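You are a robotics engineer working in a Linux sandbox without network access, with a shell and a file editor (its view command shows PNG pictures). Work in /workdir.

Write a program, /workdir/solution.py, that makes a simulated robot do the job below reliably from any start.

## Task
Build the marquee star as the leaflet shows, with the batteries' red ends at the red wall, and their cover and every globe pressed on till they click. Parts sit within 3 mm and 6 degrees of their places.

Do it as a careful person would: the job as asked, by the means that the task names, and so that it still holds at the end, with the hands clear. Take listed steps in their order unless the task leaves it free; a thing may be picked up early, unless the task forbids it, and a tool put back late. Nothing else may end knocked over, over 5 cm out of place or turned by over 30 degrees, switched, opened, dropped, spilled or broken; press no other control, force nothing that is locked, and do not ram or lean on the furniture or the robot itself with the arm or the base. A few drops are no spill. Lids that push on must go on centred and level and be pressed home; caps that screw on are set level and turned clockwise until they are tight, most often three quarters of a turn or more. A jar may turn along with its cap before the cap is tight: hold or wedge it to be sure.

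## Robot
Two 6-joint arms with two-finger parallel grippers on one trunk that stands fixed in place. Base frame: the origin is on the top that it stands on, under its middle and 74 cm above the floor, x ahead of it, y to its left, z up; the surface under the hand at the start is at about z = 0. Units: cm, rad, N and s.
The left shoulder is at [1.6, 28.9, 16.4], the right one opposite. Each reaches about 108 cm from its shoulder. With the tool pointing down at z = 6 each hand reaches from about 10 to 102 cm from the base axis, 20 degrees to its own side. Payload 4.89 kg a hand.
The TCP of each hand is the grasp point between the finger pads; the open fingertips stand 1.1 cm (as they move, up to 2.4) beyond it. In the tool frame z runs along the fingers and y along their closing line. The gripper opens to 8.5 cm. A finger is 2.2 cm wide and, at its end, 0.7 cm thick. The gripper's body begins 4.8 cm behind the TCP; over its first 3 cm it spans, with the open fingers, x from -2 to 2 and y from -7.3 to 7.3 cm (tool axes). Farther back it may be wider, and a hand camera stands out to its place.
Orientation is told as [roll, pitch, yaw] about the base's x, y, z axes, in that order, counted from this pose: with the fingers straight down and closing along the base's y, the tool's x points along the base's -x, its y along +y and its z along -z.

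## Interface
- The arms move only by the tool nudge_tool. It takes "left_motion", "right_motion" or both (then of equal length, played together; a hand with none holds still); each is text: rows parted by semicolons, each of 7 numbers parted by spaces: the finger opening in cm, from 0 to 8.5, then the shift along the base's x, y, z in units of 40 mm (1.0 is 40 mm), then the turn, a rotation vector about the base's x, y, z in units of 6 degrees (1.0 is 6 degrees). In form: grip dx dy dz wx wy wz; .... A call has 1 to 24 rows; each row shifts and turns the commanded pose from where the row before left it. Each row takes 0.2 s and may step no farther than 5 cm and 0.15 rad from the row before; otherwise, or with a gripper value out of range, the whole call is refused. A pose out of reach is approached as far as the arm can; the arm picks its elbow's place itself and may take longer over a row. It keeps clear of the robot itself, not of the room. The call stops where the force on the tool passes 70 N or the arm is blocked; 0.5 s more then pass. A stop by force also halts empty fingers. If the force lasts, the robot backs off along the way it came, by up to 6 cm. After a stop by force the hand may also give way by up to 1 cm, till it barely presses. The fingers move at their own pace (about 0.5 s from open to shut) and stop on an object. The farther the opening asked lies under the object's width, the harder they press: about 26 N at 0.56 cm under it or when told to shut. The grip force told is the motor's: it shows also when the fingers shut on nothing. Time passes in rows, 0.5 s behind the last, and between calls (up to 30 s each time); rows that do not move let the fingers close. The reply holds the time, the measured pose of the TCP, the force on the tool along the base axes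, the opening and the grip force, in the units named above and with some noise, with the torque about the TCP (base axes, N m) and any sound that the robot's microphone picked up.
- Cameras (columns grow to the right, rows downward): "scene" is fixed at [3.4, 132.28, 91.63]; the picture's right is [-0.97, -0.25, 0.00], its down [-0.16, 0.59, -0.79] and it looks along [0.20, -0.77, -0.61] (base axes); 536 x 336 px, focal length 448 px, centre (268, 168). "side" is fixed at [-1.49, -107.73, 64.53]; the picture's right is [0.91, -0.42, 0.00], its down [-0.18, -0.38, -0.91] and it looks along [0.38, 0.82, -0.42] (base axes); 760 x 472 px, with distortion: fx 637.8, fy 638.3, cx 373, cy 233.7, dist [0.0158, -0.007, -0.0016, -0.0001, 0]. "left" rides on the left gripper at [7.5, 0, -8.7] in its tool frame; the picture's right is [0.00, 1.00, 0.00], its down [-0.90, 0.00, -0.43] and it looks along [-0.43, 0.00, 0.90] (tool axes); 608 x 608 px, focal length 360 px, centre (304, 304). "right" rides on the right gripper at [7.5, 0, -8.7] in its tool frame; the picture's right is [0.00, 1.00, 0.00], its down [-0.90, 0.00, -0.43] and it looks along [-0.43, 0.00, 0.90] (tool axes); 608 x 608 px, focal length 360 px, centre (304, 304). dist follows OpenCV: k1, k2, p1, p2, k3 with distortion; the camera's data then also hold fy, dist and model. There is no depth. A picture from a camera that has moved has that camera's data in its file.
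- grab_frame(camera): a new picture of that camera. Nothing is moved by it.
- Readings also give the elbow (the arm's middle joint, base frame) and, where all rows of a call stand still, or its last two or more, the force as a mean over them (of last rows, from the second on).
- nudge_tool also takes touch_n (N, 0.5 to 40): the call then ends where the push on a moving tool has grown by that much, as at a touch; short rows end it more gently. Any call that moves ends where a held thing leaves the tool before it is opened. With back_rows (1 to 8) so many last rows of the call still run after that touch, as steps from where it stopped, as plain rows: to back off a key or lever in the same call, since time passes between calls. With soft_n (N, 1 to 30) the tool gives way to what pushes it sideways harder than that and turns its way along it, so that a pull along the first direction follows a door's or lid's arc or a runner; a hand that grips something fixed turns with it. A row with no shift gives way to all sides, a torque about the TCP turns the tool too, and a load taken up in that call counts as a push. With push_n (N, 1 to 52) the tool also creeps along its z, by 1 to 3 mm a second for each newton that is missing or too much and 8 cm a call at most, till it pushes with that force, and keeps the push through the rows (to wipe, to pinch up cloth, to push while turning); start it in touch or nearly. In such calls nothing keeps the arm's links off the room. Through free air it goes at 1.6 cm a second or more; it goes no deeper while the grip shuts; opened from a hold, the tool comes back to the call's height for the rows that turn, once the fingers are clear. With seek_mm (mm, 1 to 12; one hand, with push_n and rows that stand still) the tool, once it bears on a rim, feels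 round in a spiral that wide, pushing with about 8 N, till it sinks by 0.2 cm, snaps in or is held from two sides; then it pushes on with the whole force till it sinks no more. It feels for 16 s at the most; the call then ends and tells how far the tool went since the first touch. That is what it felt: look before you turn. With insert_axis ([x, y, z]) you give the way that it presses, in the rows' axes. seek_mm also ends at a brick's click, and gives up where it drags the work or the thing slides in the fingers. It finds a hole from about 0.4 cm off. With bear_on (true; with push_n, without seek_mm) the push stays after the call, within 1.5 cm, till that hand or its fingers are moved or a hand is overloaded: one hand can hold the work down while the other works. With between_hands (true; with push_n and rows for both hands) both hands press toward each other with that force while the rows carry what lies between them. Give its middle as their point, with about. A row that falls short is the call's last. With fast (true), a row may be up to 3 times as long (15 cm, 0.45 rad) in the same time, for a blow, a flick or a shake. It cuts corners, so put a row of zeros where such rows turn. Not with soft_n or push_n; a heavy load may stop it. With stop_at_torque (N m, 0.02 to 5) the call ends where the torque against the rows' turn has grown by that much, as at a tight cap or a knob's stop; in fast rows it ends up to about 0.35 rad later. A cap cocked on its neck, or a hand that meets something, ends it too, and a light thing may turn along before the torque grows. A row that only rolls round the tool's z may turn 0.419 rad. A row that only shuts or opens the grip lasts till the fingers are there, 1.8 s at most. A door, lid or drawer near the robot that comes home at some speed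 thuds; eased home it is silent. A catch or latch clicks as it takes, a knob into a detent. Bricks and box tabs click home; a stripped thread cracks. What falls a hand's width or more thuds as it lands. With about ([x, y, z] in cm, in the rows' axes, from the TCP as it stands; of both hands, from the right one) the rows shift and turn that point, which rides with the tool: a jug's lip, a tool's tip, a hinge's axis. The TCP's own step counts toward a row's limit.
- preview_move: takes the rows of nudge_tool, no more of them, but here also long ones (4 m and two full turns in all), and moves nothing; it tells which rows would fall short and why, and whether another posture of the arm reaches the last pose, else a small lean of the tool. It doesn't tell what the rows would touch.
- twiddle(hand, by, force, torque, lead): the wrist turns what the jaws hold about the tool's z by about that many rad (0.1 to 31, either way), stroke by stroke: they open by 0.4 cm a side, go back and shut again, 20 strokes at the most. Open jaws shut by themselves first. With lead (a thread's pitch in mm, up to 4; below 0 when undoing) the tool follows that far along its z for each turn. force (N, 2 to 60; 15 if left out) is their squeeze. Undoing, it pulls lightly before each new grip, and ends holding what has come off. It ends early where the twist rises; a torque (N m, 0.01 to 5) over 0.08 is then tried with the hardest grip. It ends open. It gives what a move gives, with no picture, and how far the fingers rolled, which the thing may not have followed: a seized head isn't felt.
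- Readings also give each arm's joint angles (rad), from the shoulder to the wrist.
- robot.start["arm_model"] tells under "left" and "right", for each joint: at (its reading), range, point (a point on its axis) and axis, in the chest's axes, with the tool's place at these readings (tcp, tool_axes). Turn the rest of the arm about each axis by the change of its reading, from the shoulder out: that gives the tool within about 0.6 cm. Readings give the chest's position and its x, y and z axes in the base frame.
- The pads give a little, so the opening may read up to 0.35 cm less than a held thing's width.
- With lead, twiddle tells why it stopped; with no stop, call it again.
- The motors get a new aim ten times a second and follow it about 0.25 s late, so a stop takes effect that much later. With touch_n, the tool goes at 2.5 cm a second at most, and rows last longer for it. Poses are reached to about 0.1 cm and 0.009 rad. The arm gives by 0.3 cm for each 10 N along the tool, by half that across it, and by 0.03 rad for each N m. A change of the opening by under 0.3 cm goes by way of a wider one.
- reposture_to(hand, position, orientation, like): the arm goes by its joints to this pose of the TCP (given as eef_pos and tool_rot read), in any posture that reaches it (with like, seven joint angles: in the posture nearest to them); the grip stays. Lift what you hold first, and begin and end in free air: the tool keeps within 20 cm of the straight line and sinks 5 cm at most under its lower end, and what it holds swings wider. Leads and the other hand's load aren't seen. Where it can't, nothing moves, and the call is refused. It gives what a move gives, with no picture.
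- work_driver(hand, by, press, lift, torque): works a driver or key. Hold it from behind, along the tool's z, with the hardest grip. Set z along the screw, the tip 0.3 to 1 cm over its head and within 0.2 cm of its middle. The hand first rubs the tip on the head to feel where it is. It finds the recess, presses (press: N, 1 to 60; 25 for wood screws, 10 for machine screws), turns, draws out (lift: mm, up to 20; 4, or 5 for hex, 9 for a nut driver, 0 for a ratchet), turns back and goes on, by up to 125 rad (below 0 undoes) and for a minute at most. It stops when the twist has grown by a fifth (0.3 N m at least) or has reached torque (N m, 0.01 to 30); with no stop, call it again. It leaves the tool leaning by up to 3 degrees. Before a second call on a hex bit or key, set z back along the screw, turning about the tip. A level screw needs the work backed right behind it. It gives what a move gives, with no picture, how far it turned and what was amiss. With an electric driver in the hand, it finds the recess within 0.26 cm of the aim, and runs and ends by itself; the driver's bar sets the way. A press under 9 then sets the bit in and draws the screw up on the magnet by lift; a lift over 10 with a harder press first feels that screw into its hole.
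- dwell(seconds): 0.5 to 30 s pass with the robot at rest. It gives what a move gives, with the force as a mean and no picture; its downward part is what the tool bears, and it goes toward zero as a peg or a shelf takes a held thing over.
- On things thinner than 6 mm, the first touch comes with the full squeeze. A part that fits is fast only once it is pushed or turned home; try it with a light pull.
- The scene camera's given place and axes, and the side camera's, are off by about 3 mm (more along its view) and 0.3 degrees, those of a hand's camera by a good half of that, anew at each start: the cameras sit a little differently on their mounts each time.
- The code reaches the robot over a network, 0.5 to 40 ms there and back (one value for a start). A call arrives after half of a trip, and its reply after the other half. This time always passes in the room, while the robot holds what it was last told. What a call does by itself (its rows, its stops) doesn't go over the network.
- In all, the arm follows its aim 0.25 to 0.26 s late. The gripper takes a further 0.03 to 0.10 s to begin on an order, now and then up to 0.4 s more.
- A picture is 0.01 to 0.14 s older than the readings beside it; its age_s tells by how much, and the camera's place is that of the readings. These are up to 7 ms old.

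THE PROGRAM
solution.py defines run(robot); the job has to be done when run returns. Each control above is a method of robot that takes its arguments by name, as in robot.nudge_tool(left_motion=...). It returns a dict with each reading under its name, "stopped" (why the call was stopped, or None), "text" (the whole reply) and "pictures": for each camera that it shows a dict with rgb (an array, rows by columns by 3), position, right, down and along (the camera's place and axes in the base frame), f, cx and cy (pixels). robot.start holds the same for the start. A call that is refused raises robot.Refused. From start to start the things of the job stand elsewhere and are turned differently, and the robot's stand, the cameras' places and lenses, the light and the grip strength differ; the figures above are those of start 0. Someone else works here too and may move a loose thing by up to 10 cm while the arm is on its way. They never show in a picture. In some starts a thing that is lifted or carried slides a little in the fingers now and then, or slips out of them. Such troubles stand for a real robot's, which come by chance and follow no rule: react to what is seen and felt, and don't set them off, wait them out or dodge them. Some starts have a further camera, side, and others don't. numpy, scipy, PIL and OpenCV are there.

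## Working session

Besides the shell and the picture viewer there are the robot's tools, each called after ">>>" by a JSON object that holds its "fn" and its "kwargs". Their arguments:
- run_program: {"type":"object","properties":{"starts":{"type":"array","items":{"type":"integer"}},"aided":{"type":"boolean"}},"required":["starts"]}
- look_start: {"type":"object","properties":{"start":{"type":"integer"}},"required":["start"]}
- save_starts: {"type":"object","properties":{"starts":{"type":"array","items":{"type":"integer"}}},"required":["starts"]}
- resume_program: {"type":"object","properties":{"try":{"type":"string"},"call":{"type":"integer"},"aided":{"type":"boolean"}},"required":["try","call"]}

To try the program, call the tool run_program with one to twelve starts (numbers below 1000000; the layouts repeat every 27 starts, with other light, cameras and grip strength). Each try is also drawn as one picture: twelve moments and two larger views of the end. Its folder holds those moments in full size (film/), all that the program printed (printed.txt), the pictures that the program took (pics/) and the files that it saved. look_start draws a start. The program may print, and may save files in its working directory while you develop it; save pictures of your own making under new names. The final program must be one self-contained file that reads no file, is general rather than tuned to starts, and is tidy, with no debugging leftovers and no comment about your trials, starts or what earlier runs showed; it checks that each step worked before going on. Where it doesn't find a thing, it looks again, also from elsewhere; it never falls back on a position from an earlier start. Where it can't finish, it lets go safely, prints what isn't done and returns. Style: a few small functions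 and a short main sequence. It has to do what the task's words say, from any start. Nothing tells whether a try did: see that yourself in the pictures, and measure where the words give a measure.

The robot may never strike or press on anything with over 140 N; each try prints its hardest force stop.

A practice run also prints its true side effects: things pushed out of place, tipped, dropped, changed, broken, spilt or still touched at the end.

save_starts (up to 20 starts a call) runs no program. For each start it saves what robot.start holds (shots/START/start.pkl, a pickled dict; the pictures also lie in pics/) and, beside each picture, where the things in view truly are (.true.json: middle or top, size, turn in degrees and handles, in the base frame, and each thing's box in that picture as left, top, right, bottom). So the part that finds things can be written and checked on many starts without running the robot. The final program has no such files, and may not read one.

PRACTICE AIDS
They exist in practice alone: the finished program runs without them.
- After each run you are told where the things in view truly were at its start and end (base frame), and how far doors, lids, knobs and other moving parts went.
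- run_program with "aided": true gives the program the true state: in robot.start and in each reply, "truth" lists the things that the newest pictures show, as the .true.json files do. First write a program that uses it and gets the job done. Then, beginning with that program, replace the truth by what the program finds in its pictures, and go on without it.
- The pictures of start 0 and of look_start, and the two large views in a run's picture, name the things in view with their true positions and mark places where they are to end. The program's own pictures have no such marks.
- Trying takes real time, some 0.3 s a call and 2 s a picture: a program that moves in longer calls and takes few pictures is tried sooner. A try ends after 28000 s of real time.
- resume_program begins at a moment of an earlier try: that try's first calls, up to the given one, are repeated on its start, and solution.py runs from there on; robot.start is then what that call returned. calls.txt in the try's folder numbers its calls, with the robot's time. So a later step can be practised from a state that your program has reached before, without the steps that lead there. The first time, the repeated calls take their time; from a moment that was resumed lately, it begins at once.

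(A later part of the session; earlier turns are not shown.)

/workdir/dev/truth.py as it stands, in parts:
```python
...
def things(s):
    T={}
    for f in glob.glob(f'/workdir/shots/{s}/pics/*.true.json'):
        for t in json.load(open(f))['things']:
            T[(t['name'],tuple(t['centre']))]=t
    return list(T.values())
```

View /workdir/v/a.png

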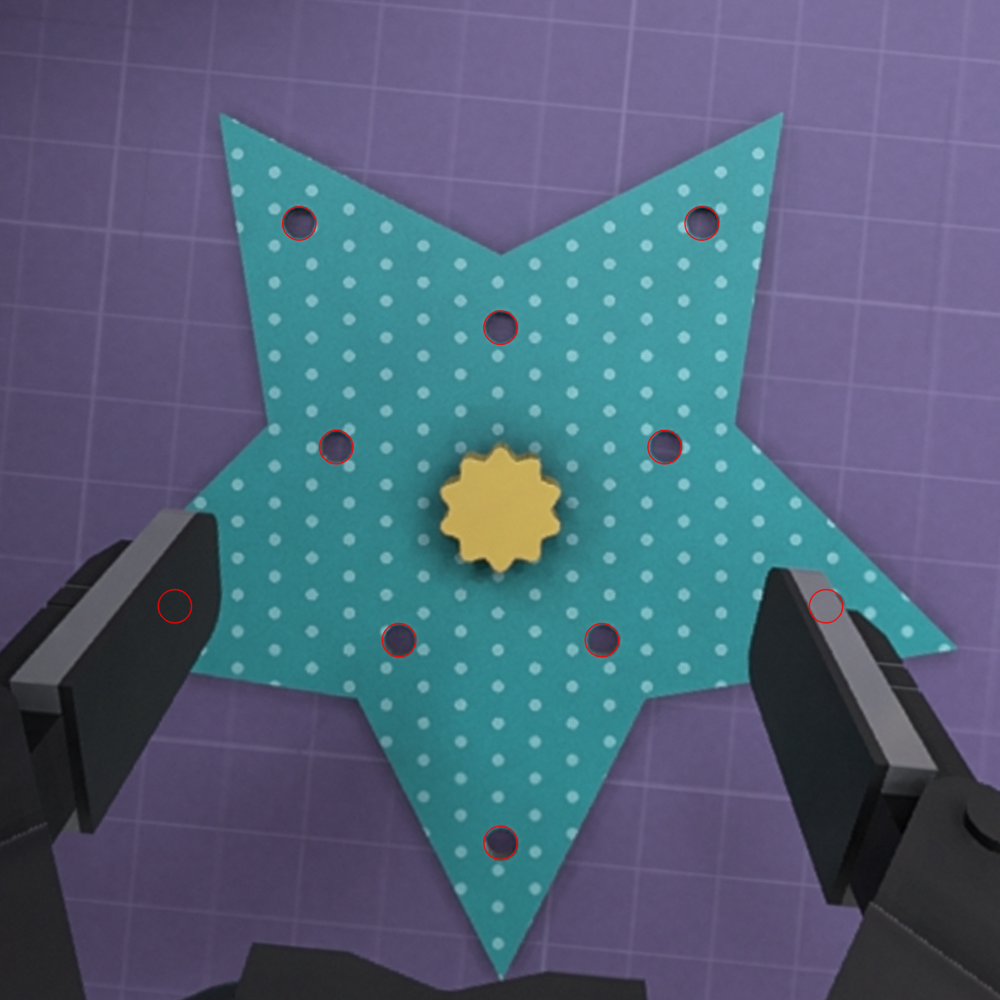

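```bash
cd /workdir; ls; ls dev runs; cat dev/base1.py; cat dev/vis0.py
```

```text
dev
pics
runs
shots
solution.py
start0
summ.py
summ2.py
v
dev:
base0.py
base1.py
crop.py
e1.py
e2.py
e3.py
e4.py
e5.py
e6.py
lay.py
m1.py
m2.py
mont.py
tri.py
truth.py
vis0.py

runs:
003_start0
004_start0
005_start0
006_start0
007_start0
008_start0
import numpy as np, cv2, pickle, time
from scipy.spatial.transform import Rotation as Rot
DOWN = np.diag([-1.0, 1.0, -1.0])
def down(yaw): return Rot.from_euler('z', np.radians(yaw)).as_matrix() @ DOWN
class Arm:
    def __init__(s, robot, side):
        s.robot, s.side = robot, side
        s.read(robot.start); s.sync()
        s.grip = s.r[side+'_opening'] if s.r[side+'_gripper_force']<5 else 0
        s.grip=min(s.grip,8.5)
    def sync(s): s.cp, s.cR = s.p.copy(), s.R.copy()
    def read(s, r):
        s.r = r
        s.p = np.array(r[s.side + '_eef_pos'], float)
        s.R = Rot.from_euler('xyz', r[s.side + '_tool_rot']).as_matrix() @ DOWN
        return r
    def show(s, tag):
        r=s.r; extra=[l[:110] for l in r['text'].split('\n') if not l.startswith(('left_','right_','chest','t:')) and 'joints allow' not in l]
        print('%-12s'%tag, r['t'], s.p.round(2), 'err',(s.p-s.cp).round(2), r[s.side+'_tool_rot'], 'F',r[s.side+'_contact_force'],'o',r[s.side+'_opening'],r[s.side+'_gripper_force'], extra)
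    def send(s, rows, **kw):
        txt = '; '.join(' '.join('%.5f' % v for v in row) for row in rows)
        return s.read(s.robot.nudge_tool(**{s.side + '_motion': txt}, **kw))
    def move(s, p=None, R=None, grip=None, step=4.5, turn=0.14, tag=None, **kw):
        if grip is not None: s.grip = grip
        p = s.cp if p is None else np.array(p, float)
        R = s.cR if R is None else R
        dp = p - s.cp; w = Rot.from_matrix(R @ s.cR.T).as_rotvec()
        n = int(max(1, np.ceil(np.linalg.norm(dp) / step), np.ceil(np.linalg.norm(w) / turn)))
        rows = [[s.grip, *(dp / n / 4), *(np.degrees(w) / n / 6)]] * n
        s.cp, s.cR = p.copy(), R.copy()
        for i in range(0, n, 24):
            r = s.send(rows[i:i + 24], **kw)
            if r['stopped']: break
        if tag or r['stopped']: s.show(tag or '!')
        if r['stopped'] or 'push_n' in kw: s.cp[2]=s.p[2]
        elif abs(s.p[2]-s.cp[2])>0.2 and dp[2]>1: s.cp[2]=s.p[2]
        elif step<=1 and np.linalg.norm(dp)>1: s.cp+=0.3*(s.p-s.cp)
        return r
    def z(s, z, **kw): return s.move([*s.cp[:2], z], **kw)
    def still(s, n, tag, **kw):
        r=s.send([[s.grip,0,0,0,0,0,0]]*n, **kw); s.show(tag)
        if r['stopped'] or 'push_n' in kw: s.cp[2]=s.p[2]
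        if 'seek_mm' in kw: s.sync()
        return r
    def look(s, name=None):
        r = s.robot.grab_frame(camera=s.side)
        r['reading']=s.r
        if name: pickle.dump(r, open(name + '.pkl', 'wb'))
        return r
def truth(r, name): print('    ',[(t['centre'],t['yaw'],t['tilt']) for t in r['truth'] if name in t['name'] and t['centre'][1]>2])
HUB=np.array([30.36,16.16]); A=-5.09
def star(x,y):
    a=np.radians(A); return HUB+[x*np.cos(a)-y*np.sin(a), x*np.sin(a)+y*np.cos(a)]
import numpy as np, cv2, pickle
from scipy.optimize import least_squares
from scipy.spatial.transform import Rotation as Rot
from scipy.ndimage import map_coordinates, gaussian_filter1d
class View:
    def __init__(s,p,cal=np.zeros(6)):
        s.rgb=p['rgb']; s.A0=np.array([p['right'],p['down'],p['along']]); s.p0=np.array(p['position']); s.f=p['f']; s.c=np.array([p['cx'],p['cy']])-.5
        s.lin=((s.rgb/255.)**2.2).astype(np.float32); s.set(cal)
    def set(s,cal):
        s.A=Rot.from_rotvec(cal[3:]).as_matrix()@s.A0; s.p=s.p0+s.A0.T@cal[:3]
    def px(s,X):
        v=(X-s.p)@s.A.T; return s.c+s.f*v[...,:2]/v[...,2:]
    def on(s,uv,z):
        uv=np.array(uv,float); d=np.concatenate([(uv-s.c)/s.f,np.ones(uv.shape[:-1]+(1,))],-1)@s.A
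        return s.p+d*((z-s.p[2])/d[...,2:])
def loadv(f,cal=np.zeros(6)):
    r=pickle.load(open(f,'rb')); return View(list(r['pictures'].values())[0],cal)
def starpoly(R,r,z):
    a=np.arange(10)*np.pi/5; q=np.where(np.arange(10)%2,r,R); return np.c_[q*np.cos(a),q*np.sin(a),np.full(10,z)]
def sample(P,n,m=.08):
    t=np.linspace(m,1-m,n)[:,None,None]; Q=np.roll(P,-1,0)
    return (P+(Q-P)*t).reshape(-1,3), np.broadcast_to(Q-P,(n,)+P.shape).reshape(-1,3)
def place(X,x,y,a):
    return X@Rot.from_euler('z',a).as_matrix().T+[x,y,0]
def edges(v,img,X,T,w,sign):
    u=v.px(X); t=v.px(X+1e-3*T)-u; t/=np.linalg.norm(t,axis=1)[:,None]; n=np.c_[-t[:,1],t[:,0]]
    s=np.arange(-w-2,w+2.01,.25)
    prof=sum(map_coordinates(img,(u[:,None]+k*t[:,None]+s[None,:,None]*n[:,None]).transpose(2,0,1)[::-1],order=1,mode='nearest') for k in(-1.5,0,1.5))/3
    g=sign*gaussian_filter1d(prof,3,axis=1,order=1)*4
    i=g[:,8:-8].argmax(1)+8; k=np.arange(len(u)); a,b,c=g[k,i-1],g[k,i],g[k,i+1]
    d=s[i]+.25*np.clip((a-c)/(2*(a-2*b+c)-1e-9),-1,1)
    ok=(u.min(1)>6)&(u.max(1)<602)&(i>8)&(i<len(s)-9)
    return u+d[:,None]*n,n,np.where(ok,b,0)
```

```bash
cd /workdir; cat dev/m2.py; cat dev/e6.py; cat dev/truth.py dev/mont.py dev/crop.py dev/lay.py
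```

```text
import sys; sys.path.insert(0,'dev')
from vis0 import *
D='runs/008_start0/'
G={'R':[loadv(D+'R%d.pkl'%i) for i in range(7)],'L':[loadv(D+'L%d.pkl'%i) for i in range(7)]}
for h,V in G.items():
    x=np.r_[np.zeros(6),30.35,16.17,np.radians(-5.1),15.48,7.9,14.63,7.49,4.72,0]
    def model(x,k):
        X,T=sample(starpoly(x[9+2*k],x[10+2*k],4.72),14); return place(X,*x[6:9]),place(T,0,0,x[8])
    for w in (7,4,2,2):
        obs=[]
        for v in V:
            v.set(x[:6]); g=v.rgb.astype(np.float32).mean(2)
            for k in (0,1):
                X,T=model(x,k); u,n,q=edges(v,g,X,T,w,(-1,1)[k])
                out=np.c_[T[:,1],-T[:,0]]; facing=((v.p-X)[:,:2]*out).sum(1)>0
                ok=(q>6)&((u[:,1]<340)|((abs(u[:,0]-304)<110)&(u[:,1]<520)))
                if k==0: ok&=~facing
                obs.append((v,k,ok,u[ok],n[ok]))
        def res(x,split=False):
            r=[]
            for v,k,ok,u,n in obs:
                v.set(x[:6]); r.append(((v.px(model(x,k)[0][ok])-u)*n).sum(1)+x[14]*(1,-1)[k])
            return r if split else np.concatenate(r+[x[:3]/.17*.5,x[3:6]/.003*.5])
        s=least_squares(res,x,loss='cauchy',f_scale=.5); x=s.x
    print(h,len(s.fun),np.median(abs(s.fun)).round(3),x[:6].round(4),x[6:8].round(3),np.degrees(x[8]).round(3),x[9:].round(3))
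    np.save('v/cal%s.npy'%h,x)
    for v in V:
        o=[q for q in obs if q[0] is v]
        def r1(y):
            z=x.copy(); z[6:9]=y; return np.concatenate([((v.px(model(z,k)[0][ok])-u)*n).sum(1)+x[14]*(1,-1)[k] for _,k,ok,u,n in o])
        t=least_squares(r1,x[6:9],loss='cauchy',f_scale=.5); print('   ',(t.x[:2]-x[6:8]).round(3),np.degrees(t.x[2]-x[8]).round(3),np.median(abs(t.fun)).round(3))
V=[loadv(D+'F%d.pkl'%i,x[:6]) for i in range(4)]
x=np.r_[37.23,56.08,np.radians(5),14.4,7.35,.3,0]
def model(x):
    X,T=sample(starpoly(x[3],x[4],x[5]),14); return place(X,*x[:3]),place(T,0,0,x[2])
for w in (9,5,3,2,2):
    obs=[]
    for v in V:
        f=v.rgb.astype(np.float32); g=f[...,1]-f[...,0]
        X,T=model(x); u,n,q=edges(v,g,X,T,w,-1)
        ok=(q>10)&((u[:,1]<340)|((abs(u[:,0]-304)<110)&(u[:,1]<520)))
        obs.append((v,ok,u[ok],n[ok]))
    s=least_squares(lambda x:np.concatenate([((v.px(model(x)[0][ok])-u)*n).sum(1) for v,ok,u,n in obs]),x,loss='cauchy',f_scale=.5); x=s.x
print(np.median(abs(s.fun)).round(3),x[:2].round(3),np.degrees(x[2]).round(3),x[3:].round(3))
# top-down of the face
v=V[2]; g=np.mgrid[-15:15:.03,-15:15:.03]; X=place(np.stack([g[0],g[1],np.full_like(g[0],x[5])],-1),*x[:3]); u=v.px(X).astype(np.float32)
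a=cv2.remap(v.rgb[...,::-1].copy(),u[...,0],u[...,1],cv2.INTER_CUBIC)
for i in range(10):
    r=(10.27,5.18)[i%2]; cv2.circle(a,(int((500+r*np.sin(i*np.pi/5)/.03)*8),int((500+r*np.cos(i*np.pi/5)/.03)*8)),int(.5/.03*8),(0,0,255),1,cv2.LINE_AA,3)
cv2.imwrite('v/a.png',a)
def run(robot):
    L, R = Arm(robot, 'left'), Arm(robot, 'right')
    def shot(a,p,y,name,pitch=0):
        Rm=Rot.from_euler('yz',[pitch,y],degrees=True).as_matrix()@DOWN
        a.move(p,Rm); a.still(2,name); a.look(name)
    L.move([40, 45, 34])
    for i,(z,y,pt) in enumerate(((20,0,0),(14,-70,0),(14,30,0),(22,110,0),(14,190,0),(18,120,25),(9,40,0))): shot(R,[*HUB,z],y,'R%d'%i,pt)
    R.move([40,-30,25],down(0))
    for i,(z,y,pt) in enumerate(((20,0,0),(14,70,0),(14,-30,0),(22,-110,0),(14,-190,0),(18,-120,25),(9,-40,0))): shot(L,[*HUB,z],y,'L%d'%i,pt)
    L.move([37,56,14],down(0))
    for i,(z,y,pt) in enumerate(((14,0,0),(10,120,0),(12,0,20),(10,-120,0))): shot(L,[37,56,z],y,'F%d'%i,pt)
    L.move([40,45,30],down(0))
    def prev(a, p, y, pitch, via=None):
        Rm=Rot.from_euler('yz',[pitch,y],degrees=True).as_matrix()@DOWN
        pre=np.array(p)-Rm[:,2]*10
        w1=np.array([0,0,np.radians(y-a.yaw)]); w2=Rm[:,1]*np.radians(pitch)
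        rows=[[3,0,0,0,*(np.degrees(w1)/6)],[3,0,0,0,*(np.degrees(w2)/6)],[3,*((pre-a.cp)/4),0,0,0],[3.0,*((p-pre)/4),0,0,0]]
        r=robot.preview_move(**{a.side+'_motion':'; '.join(' '.join('%.4f'%v for v in row) for row in rows)})
        return 'every row' in r['text']
    def pol(r,a): return np.array([6+r*np.cos(np.radians(a)),-42+r*np.sin(np.radians(a))])
    R.move([*pol(35,20),14],down(0)); R.yaw=0
    for r in (11.7,14,17,20,23,25):
        ok=[(y,pt) for y in (-150,-120,-90,-60,-30,0,30,60,90,120,150) for pt in (-35,-20,0,20,35,45) if prev(R,np.array([*pol(r,30),2.5]),y,pt)]
        print('right r',r,ok)
    R.move([*pol(45,17),32],down(0))
    for j in (-30,-60,-90,-120,-145,-166):
        R.move([*pol(45,j+17),32],down(j)); R.show('park')
        if j>-100: continue
        if j==-120: L.move([36,-15,14],down(-60)); L.yaw=-60
        for r,a in ((12,105),(12,75),(12,45),(12,15),(15,0),(11.7,-37),(21,-14)):
            print('left',j,r,a,[(y,pt) for y in (-210,-165,-120,-75,-30,15,60) for pt in (-25,0,25) if prev(L,np.array([*pol(r,a),2.5]),y,pt)])
import json,glob,numpy as np
def things(s):
    T={}
    for f in glob.glob(f'/workdir/shots/{s}/pics/*.true.json'):
        for t in json.load(open(f))['things']:
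            T[(t['name'],tuple(t['centre']))]=t
    return list(T.values())
import sys,cv2,numpy as np,pickle
def load(f):
    if f.endswith('.pkl'):
        r=pickle.load(open(f,'rb')); return list(r['pictures'].values())[0]['rgb'][:,:,::-1].copy()
    return cv2.imread(f)
if __name__=='__main__':
    cols=int(sys.argv[1]); sc=float(sys.argv[2]); fs=sys.argv[3:]
    ims=[cv2.resize(load(f),None,fx=sc,fy=sc,interpolation=cv2.INTER_CUBIC if sc>1 else cv2.INTER_AREA) for f in fs]
    for im,f in zip(ims,fs): cv2.putText(im,f.split('/')[-1],(3,14),0,0.5,(0,255,255),1)
    h=max(i.shape[0] for i in ims); w=max(i.shape[1] for i in ims)
    rows=-(-len(ims)//cols)
    M=np.zeros((rows*h,cols*w,3),np.uint8)
    for k,i in enumerate(ims): M[k//cols*h:k//cols*h+i.shape[0],k%cols*w:k%cols*w+i.shape[1]]=i
    cv2.imwrite('/workdir/v/a.png',M)
import sys,cv2,numpy as np
sys.path.insert(0,'/workdir/dev')
from mont import load
# usage: cols scale size file:x,y ...
cols=int(sys.argv[1]); sc=int(sys.argv[2]); n=int(sys.argv[3]); g=float(sys.argv[4])
ims=[]
for a in sys.argv[5:]:
    f,xy=a.split(':'); x,y=map(int,xy.split(','))
    im=load(f); im=cv2.copyMakeBorder(im,n,n,n,n,0)
    x0,y0=x-n//2,y-n//2
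    c=im[y0+n:y0+2*n,x0+n:x0+2*n]
    c=(255*(c/255.)**g).astype(np.uint8)
    c=cv2.resize(c,None,fx=sc,fy=sc,interpolation=cv2.INTER_CUBIC)
    for t in range((x0//20+1)*20,x0+n,20):
        u=int((t-x0+.5)*sc); cv2.line(c,(u,0),(u,8),(0,255,255),1); cv2.putText(c,str(t),(u-12,20),0,0.4,(0,255,255),1)
    for t in range((y0//20+1)*20,y0+n,20):
        u=int((t-y0+.5)*sc); cv2.line(c,(0,u),(8,u),(0,255,255),1); cv2.putText(c,str(t),(10,u+4),0,0.4,(0,255,255),1)
    ims.append(c)
h=n*sc; rows=-(-len(ims)//cols)
M=np.zeros((rows*h,cols*h,3),np.uint8)
for k,i in enumerate(ims): M[k//cols*h:k//cols*h+h,k%cols*h:k%cols*h+h]=i
cv2.imwrite('/workdir/v/a.png',M)
import sys; sys.path.insert(0,'dev')
from truth import *
import cv2
ims=[]
for s in range(27):
    T=things(s); out=[]
    S=2.9
    im=np.full((int(85*S),int(145*S),3),255,np.uint8)
    q=lambda p:(int((78-p[1])*S),int((78-p[0])*S))
    for c,r in (((6,42),7.5),((6,-42),7.5),((0,0),4)): cv2.circle(im,q(c),int(r*S),(90,90,90),-1)
    for t in T:
        c=np.array(t['centre']); n=t['name']; a=np.radians(t['yaw'])
        if 'star' in n and 'leaf' not in n:
            R=15.5 if 'marq' in n else 14.4; a+=np.pi/2
            c=c[:2]-R*.0955*np.array([np.cos(a),np.sin(a)])
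            cv2.polylines(im,[np.array([q(c+(R if i%2==0 else R*.47)*np.array([np.cos(a+i*np.pi/5),np.sin(a+i*np.pi/5)])) for i in range(10)])],True,(0,0,0) if R>15 else (160,160,0),1)
        elif 'globe' in n: cv2.circle(im,q(c),4,(200,100,255) if 'pink' in n else (160,160,160),-1 if not t['tilt'] else 1)
        else:
            u=np.array([np.cos(a),np.sin(a)])*t['size'][0]/2; v=np.array([-np.sin(a),np.cos(a)])*t['size'][1]/2
            cv2.polylines(im,[np.array([q(c[:2]+i*u+j*v) for i,j in((1,1),(1,-1),(-1,-1),(-1,1))])],True,(0,150,0) if 'green' in n else (0,0,0),1)
        d=c[:2]-[6,-42]
        if np.hypot(*d)<24: out.append((n[:7],round(float(np.hypot(*d)),1),int(np.degrees(np.arctan2(d[1],d[0])))))
        if np.hypot(*c[:2])<15: out.append(('POST',n[:7],c[:2].tolist()))
    print(s,out)
    cv2.putText(im,str(s),(3,14),0,.5,(0,0,255)); im[-1]=0; im[:,-1]=0; ims.append(im)
ims.append(ims[0]*0)
cv2.imwrite('v/a.png',np.vstack([np.hstack(ims[i*4:i*4+4]) for i in range(7)]))
```

```bash
cd /workdir; python3 dev/lay.py >/dev/null; cp v/a.png v/lay.png; python3 - <<'E'
import sys; sys.path.insert(0,'dev')
from truth import *
for t in things(0): print({k:v for k,v in t.items() if k!='box'})
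E
cat runs/007_start0/calls.txt | cut -c1-110 | head -100; cat dev/e5.py; python3 dev/mont.py 2 1 start0/pics/000_scene.png start0/pics/000_side.png start0/pics/000_left.png start0/pics/000_right.png
```

```text
{'name': 'marquee star', 'centre': [31.8, 16.0, 2.4], 'size': [29.5, 28.0, 4.7], 'yaw': -95.0, 'tilt': 0, 'foot_top_z': [0.0, 4.7]}
{'name': 'star face', 'centre': [38.6, 56.2, 0.9], 'size': [27.4, 26.0, 1.7], 'yaw': -85.0, 'tilt': 0, 'foot_top_z': [0.0, 1.7]}
{'name': 'green battery', 'centre': [23.9, -26.6, 0.7], 'size': [4.9, 1.4, 1.5], 'yaw': -60.0, 'tilt': 0, 'foot_top_z': [0.0, 1.5]}
{'name': 'green battery', 'centre': [47.3, -20.2, 0.7], 'size': [4.9, 1.4, 1.5], 'yaw': -78.0, 'tilt': 0, 'foot_top_z': [0.0, 1.5]}
{'name': 'battery cover', 'centre': [10.3, -16.7, 0.5], 'size': [5.9, 5.2, 1.0], 'yaw': 11.0, 'tilt': 0, 'foot_top_z': [0.0, 1.1]}
{'name': 'pink globe', 'centre': [31.8, -6.7, 2.2], 'size': [2.5, 2.5, 3.3], 'yaw': -86.0, 'tilt': 0, 'foot_top_z': [0.6, 3.9]}
{'name': 'white globe', 'centre': [32.1, -11.5, 2.2], 'size': [2.5, 2.5, 3.3], 'yaw': -86.0, 'tilt': 0, 'foot_top_z': [0.6, 3.9]}
{'name': 'pink globe', 'centre': [27.3, -20.2, 1.2], 'size': [2.5, 2.5, 3.3], 'yaw': -164.0, 'tilt': 73, 'foot_top_z': [-0.8, 3.1]}
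{'name': 'white globe', 'centre': [32.4, -16.3, 2.2], 'size': [2.5, 2.5, 3.3], 'yaw': -86.0, 'tilt': 0, 'foot_top_z': [0.6, 3.9]}
{'name': 'pink globe', 'centre': [45.7, -4.3, 1.6], 'size': [2.5, 2.5, 3.3], 'yaw': -50.0, 'tilt': 0, 'foot_top_z': [0.0, 3.3]}
{'name': 'white globe', 'centre': [33.0, -25.9, 2.2], 'size': [2.5, 2.5, 3.3], 'yaw': -86.0, 'tilt': 0, 'foot_top_z': [0.6, 3.9]}
{'name': 'pink globe', 'centre': [45.9, -12.5, 1.6], 'size': [2.5, 2.5, 3.3], 'yaw': -93.0, 'tilt': 0, 'foot_top_z': [0.0, 3.3]}
{'name': 'white globe', 'centre': [38.2, -20.7, 2.2], 'size': [2.5, 2.5, 3.3], 'yaw': -86.0, 'tilt': 0, 'foot_top_z': [0.6, 3.9]}
{'name': 'pink globe', 'centre': [43.7, -31.2, 1.6], 'size': [2.5, 2.5, 3.3], 'yaw': 151.0, 'tilt': 0, 'foot_top_z': [0.0, 3.3]}
{'name': 'white globe', 'centre': [37.9, -15.9, 2.2], 'size': [2.5, 2.5, 3.3], 'yaw': -86.0, 'tilt': 0, 'foot_top_z': [0.6, 3.9]}
{'name': 'star leaflet', 'centre': [64.0, 2.3, 13.3], 'size': [42.0, 19.3, 26.5], 'yaw': -80.0, 'tilt': 0, 'foot_top_z': [0.0, 26.5]}
1 2.4 s nudge_tool
2 4.5 s nudge_tool
3 7.0 s nudge_tool
4 10.4 s nudge_tool
5 11.3 s nudge_tool
6 12.6 s nudge_tool
7 12.7 s grab_frame
8 15.8 s nudge_tool
9 18.3 s nudge_tool
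10 18.3 s grab_frame
11 20.8 s nudge_tool
12 20.8 s grab_frame
13 22.4 s nudge_tool
14 23.9 s nudge_tool
15 24.0 s grab_frame
16 25.3 s nudge_tool
17 27.3 s nudge_tool
18 27.3 s grab_frame
19 30.3 s nudge_tool
20 33.8 s nudge_tool
21 36.8 s nudge_tool
22 37.7 s nudge_tool
23 39.0 s nudge_tool
24 39.0 s grab_frame
25 41.6 s nudge_tool
26 43.3 s nudge_tool
27 43.4 s grab_frame
28 47.0 s nudge_tool
29 47.1 s grab_frame
30 48.6 s nudge_tool
31 50.2 s nudge_tool
32 50.2 s grab_frame
33 51.6 s nudge_tool
34 53.8 s nudge_tool
35 53.8 s grab_frame
36 56.5 s nudge_tool
37 59.2 s nudge_tool
38 60.2 s nudge_tool
39 61.5 s nudge_tool
40 61.5 s grab_frame
41 64.1 s nudge_tool
42 65.6 s nudge_tool
43 65.7 s grab_frame
44 67.5 s nudge_tool
45 67.5 s grab_frame
46 69.1 s nudge_tool
47 70.5 s nudge_tool
48 72.0 s nudge_tool
49 72.0 s grab_frame
50 74.8 s nudge_tool
51 76.5 s nudge_tool
52 76.5 s grab_frame
53 79.3 s nudge_tool
54 80.7 s nudge_tool
55 82.1 s nudge_tool
56 82.1 s grab_frame
57 84.5 s nudge_tool
58 86.0 s nudge_tool
59 86.0 s grab_frame
60 86.8 s nudge_tool
61 88.5 s nudge_tool
62 88.5 s grab_frame
63 89.4 s nudge_tool
64 90.6 s nudge_tool
65 92.2 s nudge_tool
66 92.3 s grab_frame
67 93.2 s nudge_tool
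68 94.8 s nudge_tool
69 96.2 s nudge_tool
70 96.3 s grab_frame
71 97.2 s nudge_tool
72 98.3 s nudge_tool
73 100.2 s nudge_tool
74 100.2 s grab_frame
75 101.2 s nudge_tool
76 102.7 s nudge_tool
77 104.4 s nudge_tool
78 104.4 s grab_frame
79 105.4 s nudge_tool
80 106.9 s nudge_tool
81 108.6 s nudge_tool
82 108.7 s grab_frame
83 109.6 s nudge_tool
84 111.9 s nudge_tool
85 113.6 s nudge_tool
86 113.6 s grab_frame
87 114.5 s nudge_tool
88 116.3 s nudge_tool
89 117.9 s nudge_tool
90 117.9 s grab_frame
91 118.9 s nudge_tool
92 121.2 s nudge_tool
93 122.9 s nudge_tool
94 122.9 s grab_frame
95 123.8 s nudge_tool
96 125.4 s nudge_tool
97 127.0 s nudge_tool
98 127.0 s grab_frame
99 128.0 s nudge_tool
100 128.9 s nudge_tool
def run(robot):
    L, R = Arm(robot, 'left'), Arm(robot, 'right')
    L.move([40, 45, 34])
    for k,(p,y,x) in enumerate((([47.3,-20.2],-78,1.345),([23.9,-26.6],120,-1.345))):
        R.move([35,-15,12],down(0))
        R.move([*p,12],down(y),grip=3); R.z(2.65,step=.7,tag='at bat'); R.move(grip=0,tag='shut'); R.z(10,step=2,tag='lift'); R.look('b%d_0'%k)
        R.move([*star(x,0),10],down(A-90+180*k)); R.z(6,step=.7,tag='over'); truth(R.look('b%d_1'%k),'green')
        R.z(2.5,step=.25,touch_n=4,tag='touch'); truth(R.look('b%d_2'%k),'green')
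        R.still(5,'push8',push_n=8); R.still(5,'push12',push_n=12)
        truth(R.look('b%d_3'%k),'green')
        R.move(grip=2.0,tag='open'); R.z(10,step=1,tag='up'); truth(R.look('b%d_4'%k),'green')
    R.move([10.3,-16.7,10],down(11),grip=3); R.z(2.8,step=.7,tag='at cover'); R.move(grip=0,tag='shut'); R.z(10,step=2,tag='lift'); truth(R.look('c0'),'cover')
    R.move([*star(0,0),10],down(A+90)); R.z(6.5,step=.7,tag='over'); truth(R.look('c1'),'cover')
    R.z(3.5,step=.25,touch_n=4,tag='touch'); truth(R.look('c2'),'cover')
    R.still(5,'push8',push_n=8)
    R.move(grip=2.0,tag='open'); R.z(10,step=1,tag='up'); truth(R.look('c3'),'cover')
    R.move([35,-25,15],down(0))
    a=np.radians(5); c=np.array([38.6,56.2])-1.375*np.array([np.cos(a),np.sin(a)])
    L.move([*c,10],down(5),grip=5); L.look('f0'); L.z(2.9,step=.7,tag='at face'); L.move(grip=0,tag='shut'); L.z(10,step=2,tag='lift'); truth(L.look('f1'),'face')
    L.move([*star(0,0),10],down(A)); L.z(8.2,step=.4,tag='over'); truth(L.look('f2'),'face')
    for d in ((0,0),(-.1,0),(.1,0),(0,.1),(0,-.1),(-.2,0),(.2,0),(0,.2),(0,-.2),(0,0)):
        L.move([*star(*d),8.2],step=.05)
        L.z(6,step=.2,touch_n=3,tag='touch %s %s'%d); truth(L.look(),'face')
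        L.z(8.2,step=.4)
    for y in (1,-1,2,-2,0):
        L.move([*star(0,0),8.2],down(A+y),step=.05,turn=.01)
        L.z(6,step=.2,touch_n=3,tag='touch yaw %s'%y); truth(L.look(),'face')
        if y: L.z(8.2,step=.4)
    L.still(5,'push8',push_n=8); L.still(5,'push16',push_n=16)
    L.move(grip=5.0,tag='open'); L.z(14,step=1,tag='up'); truth(L.look('f4'),'face')
    L.move([40,45,34])
```

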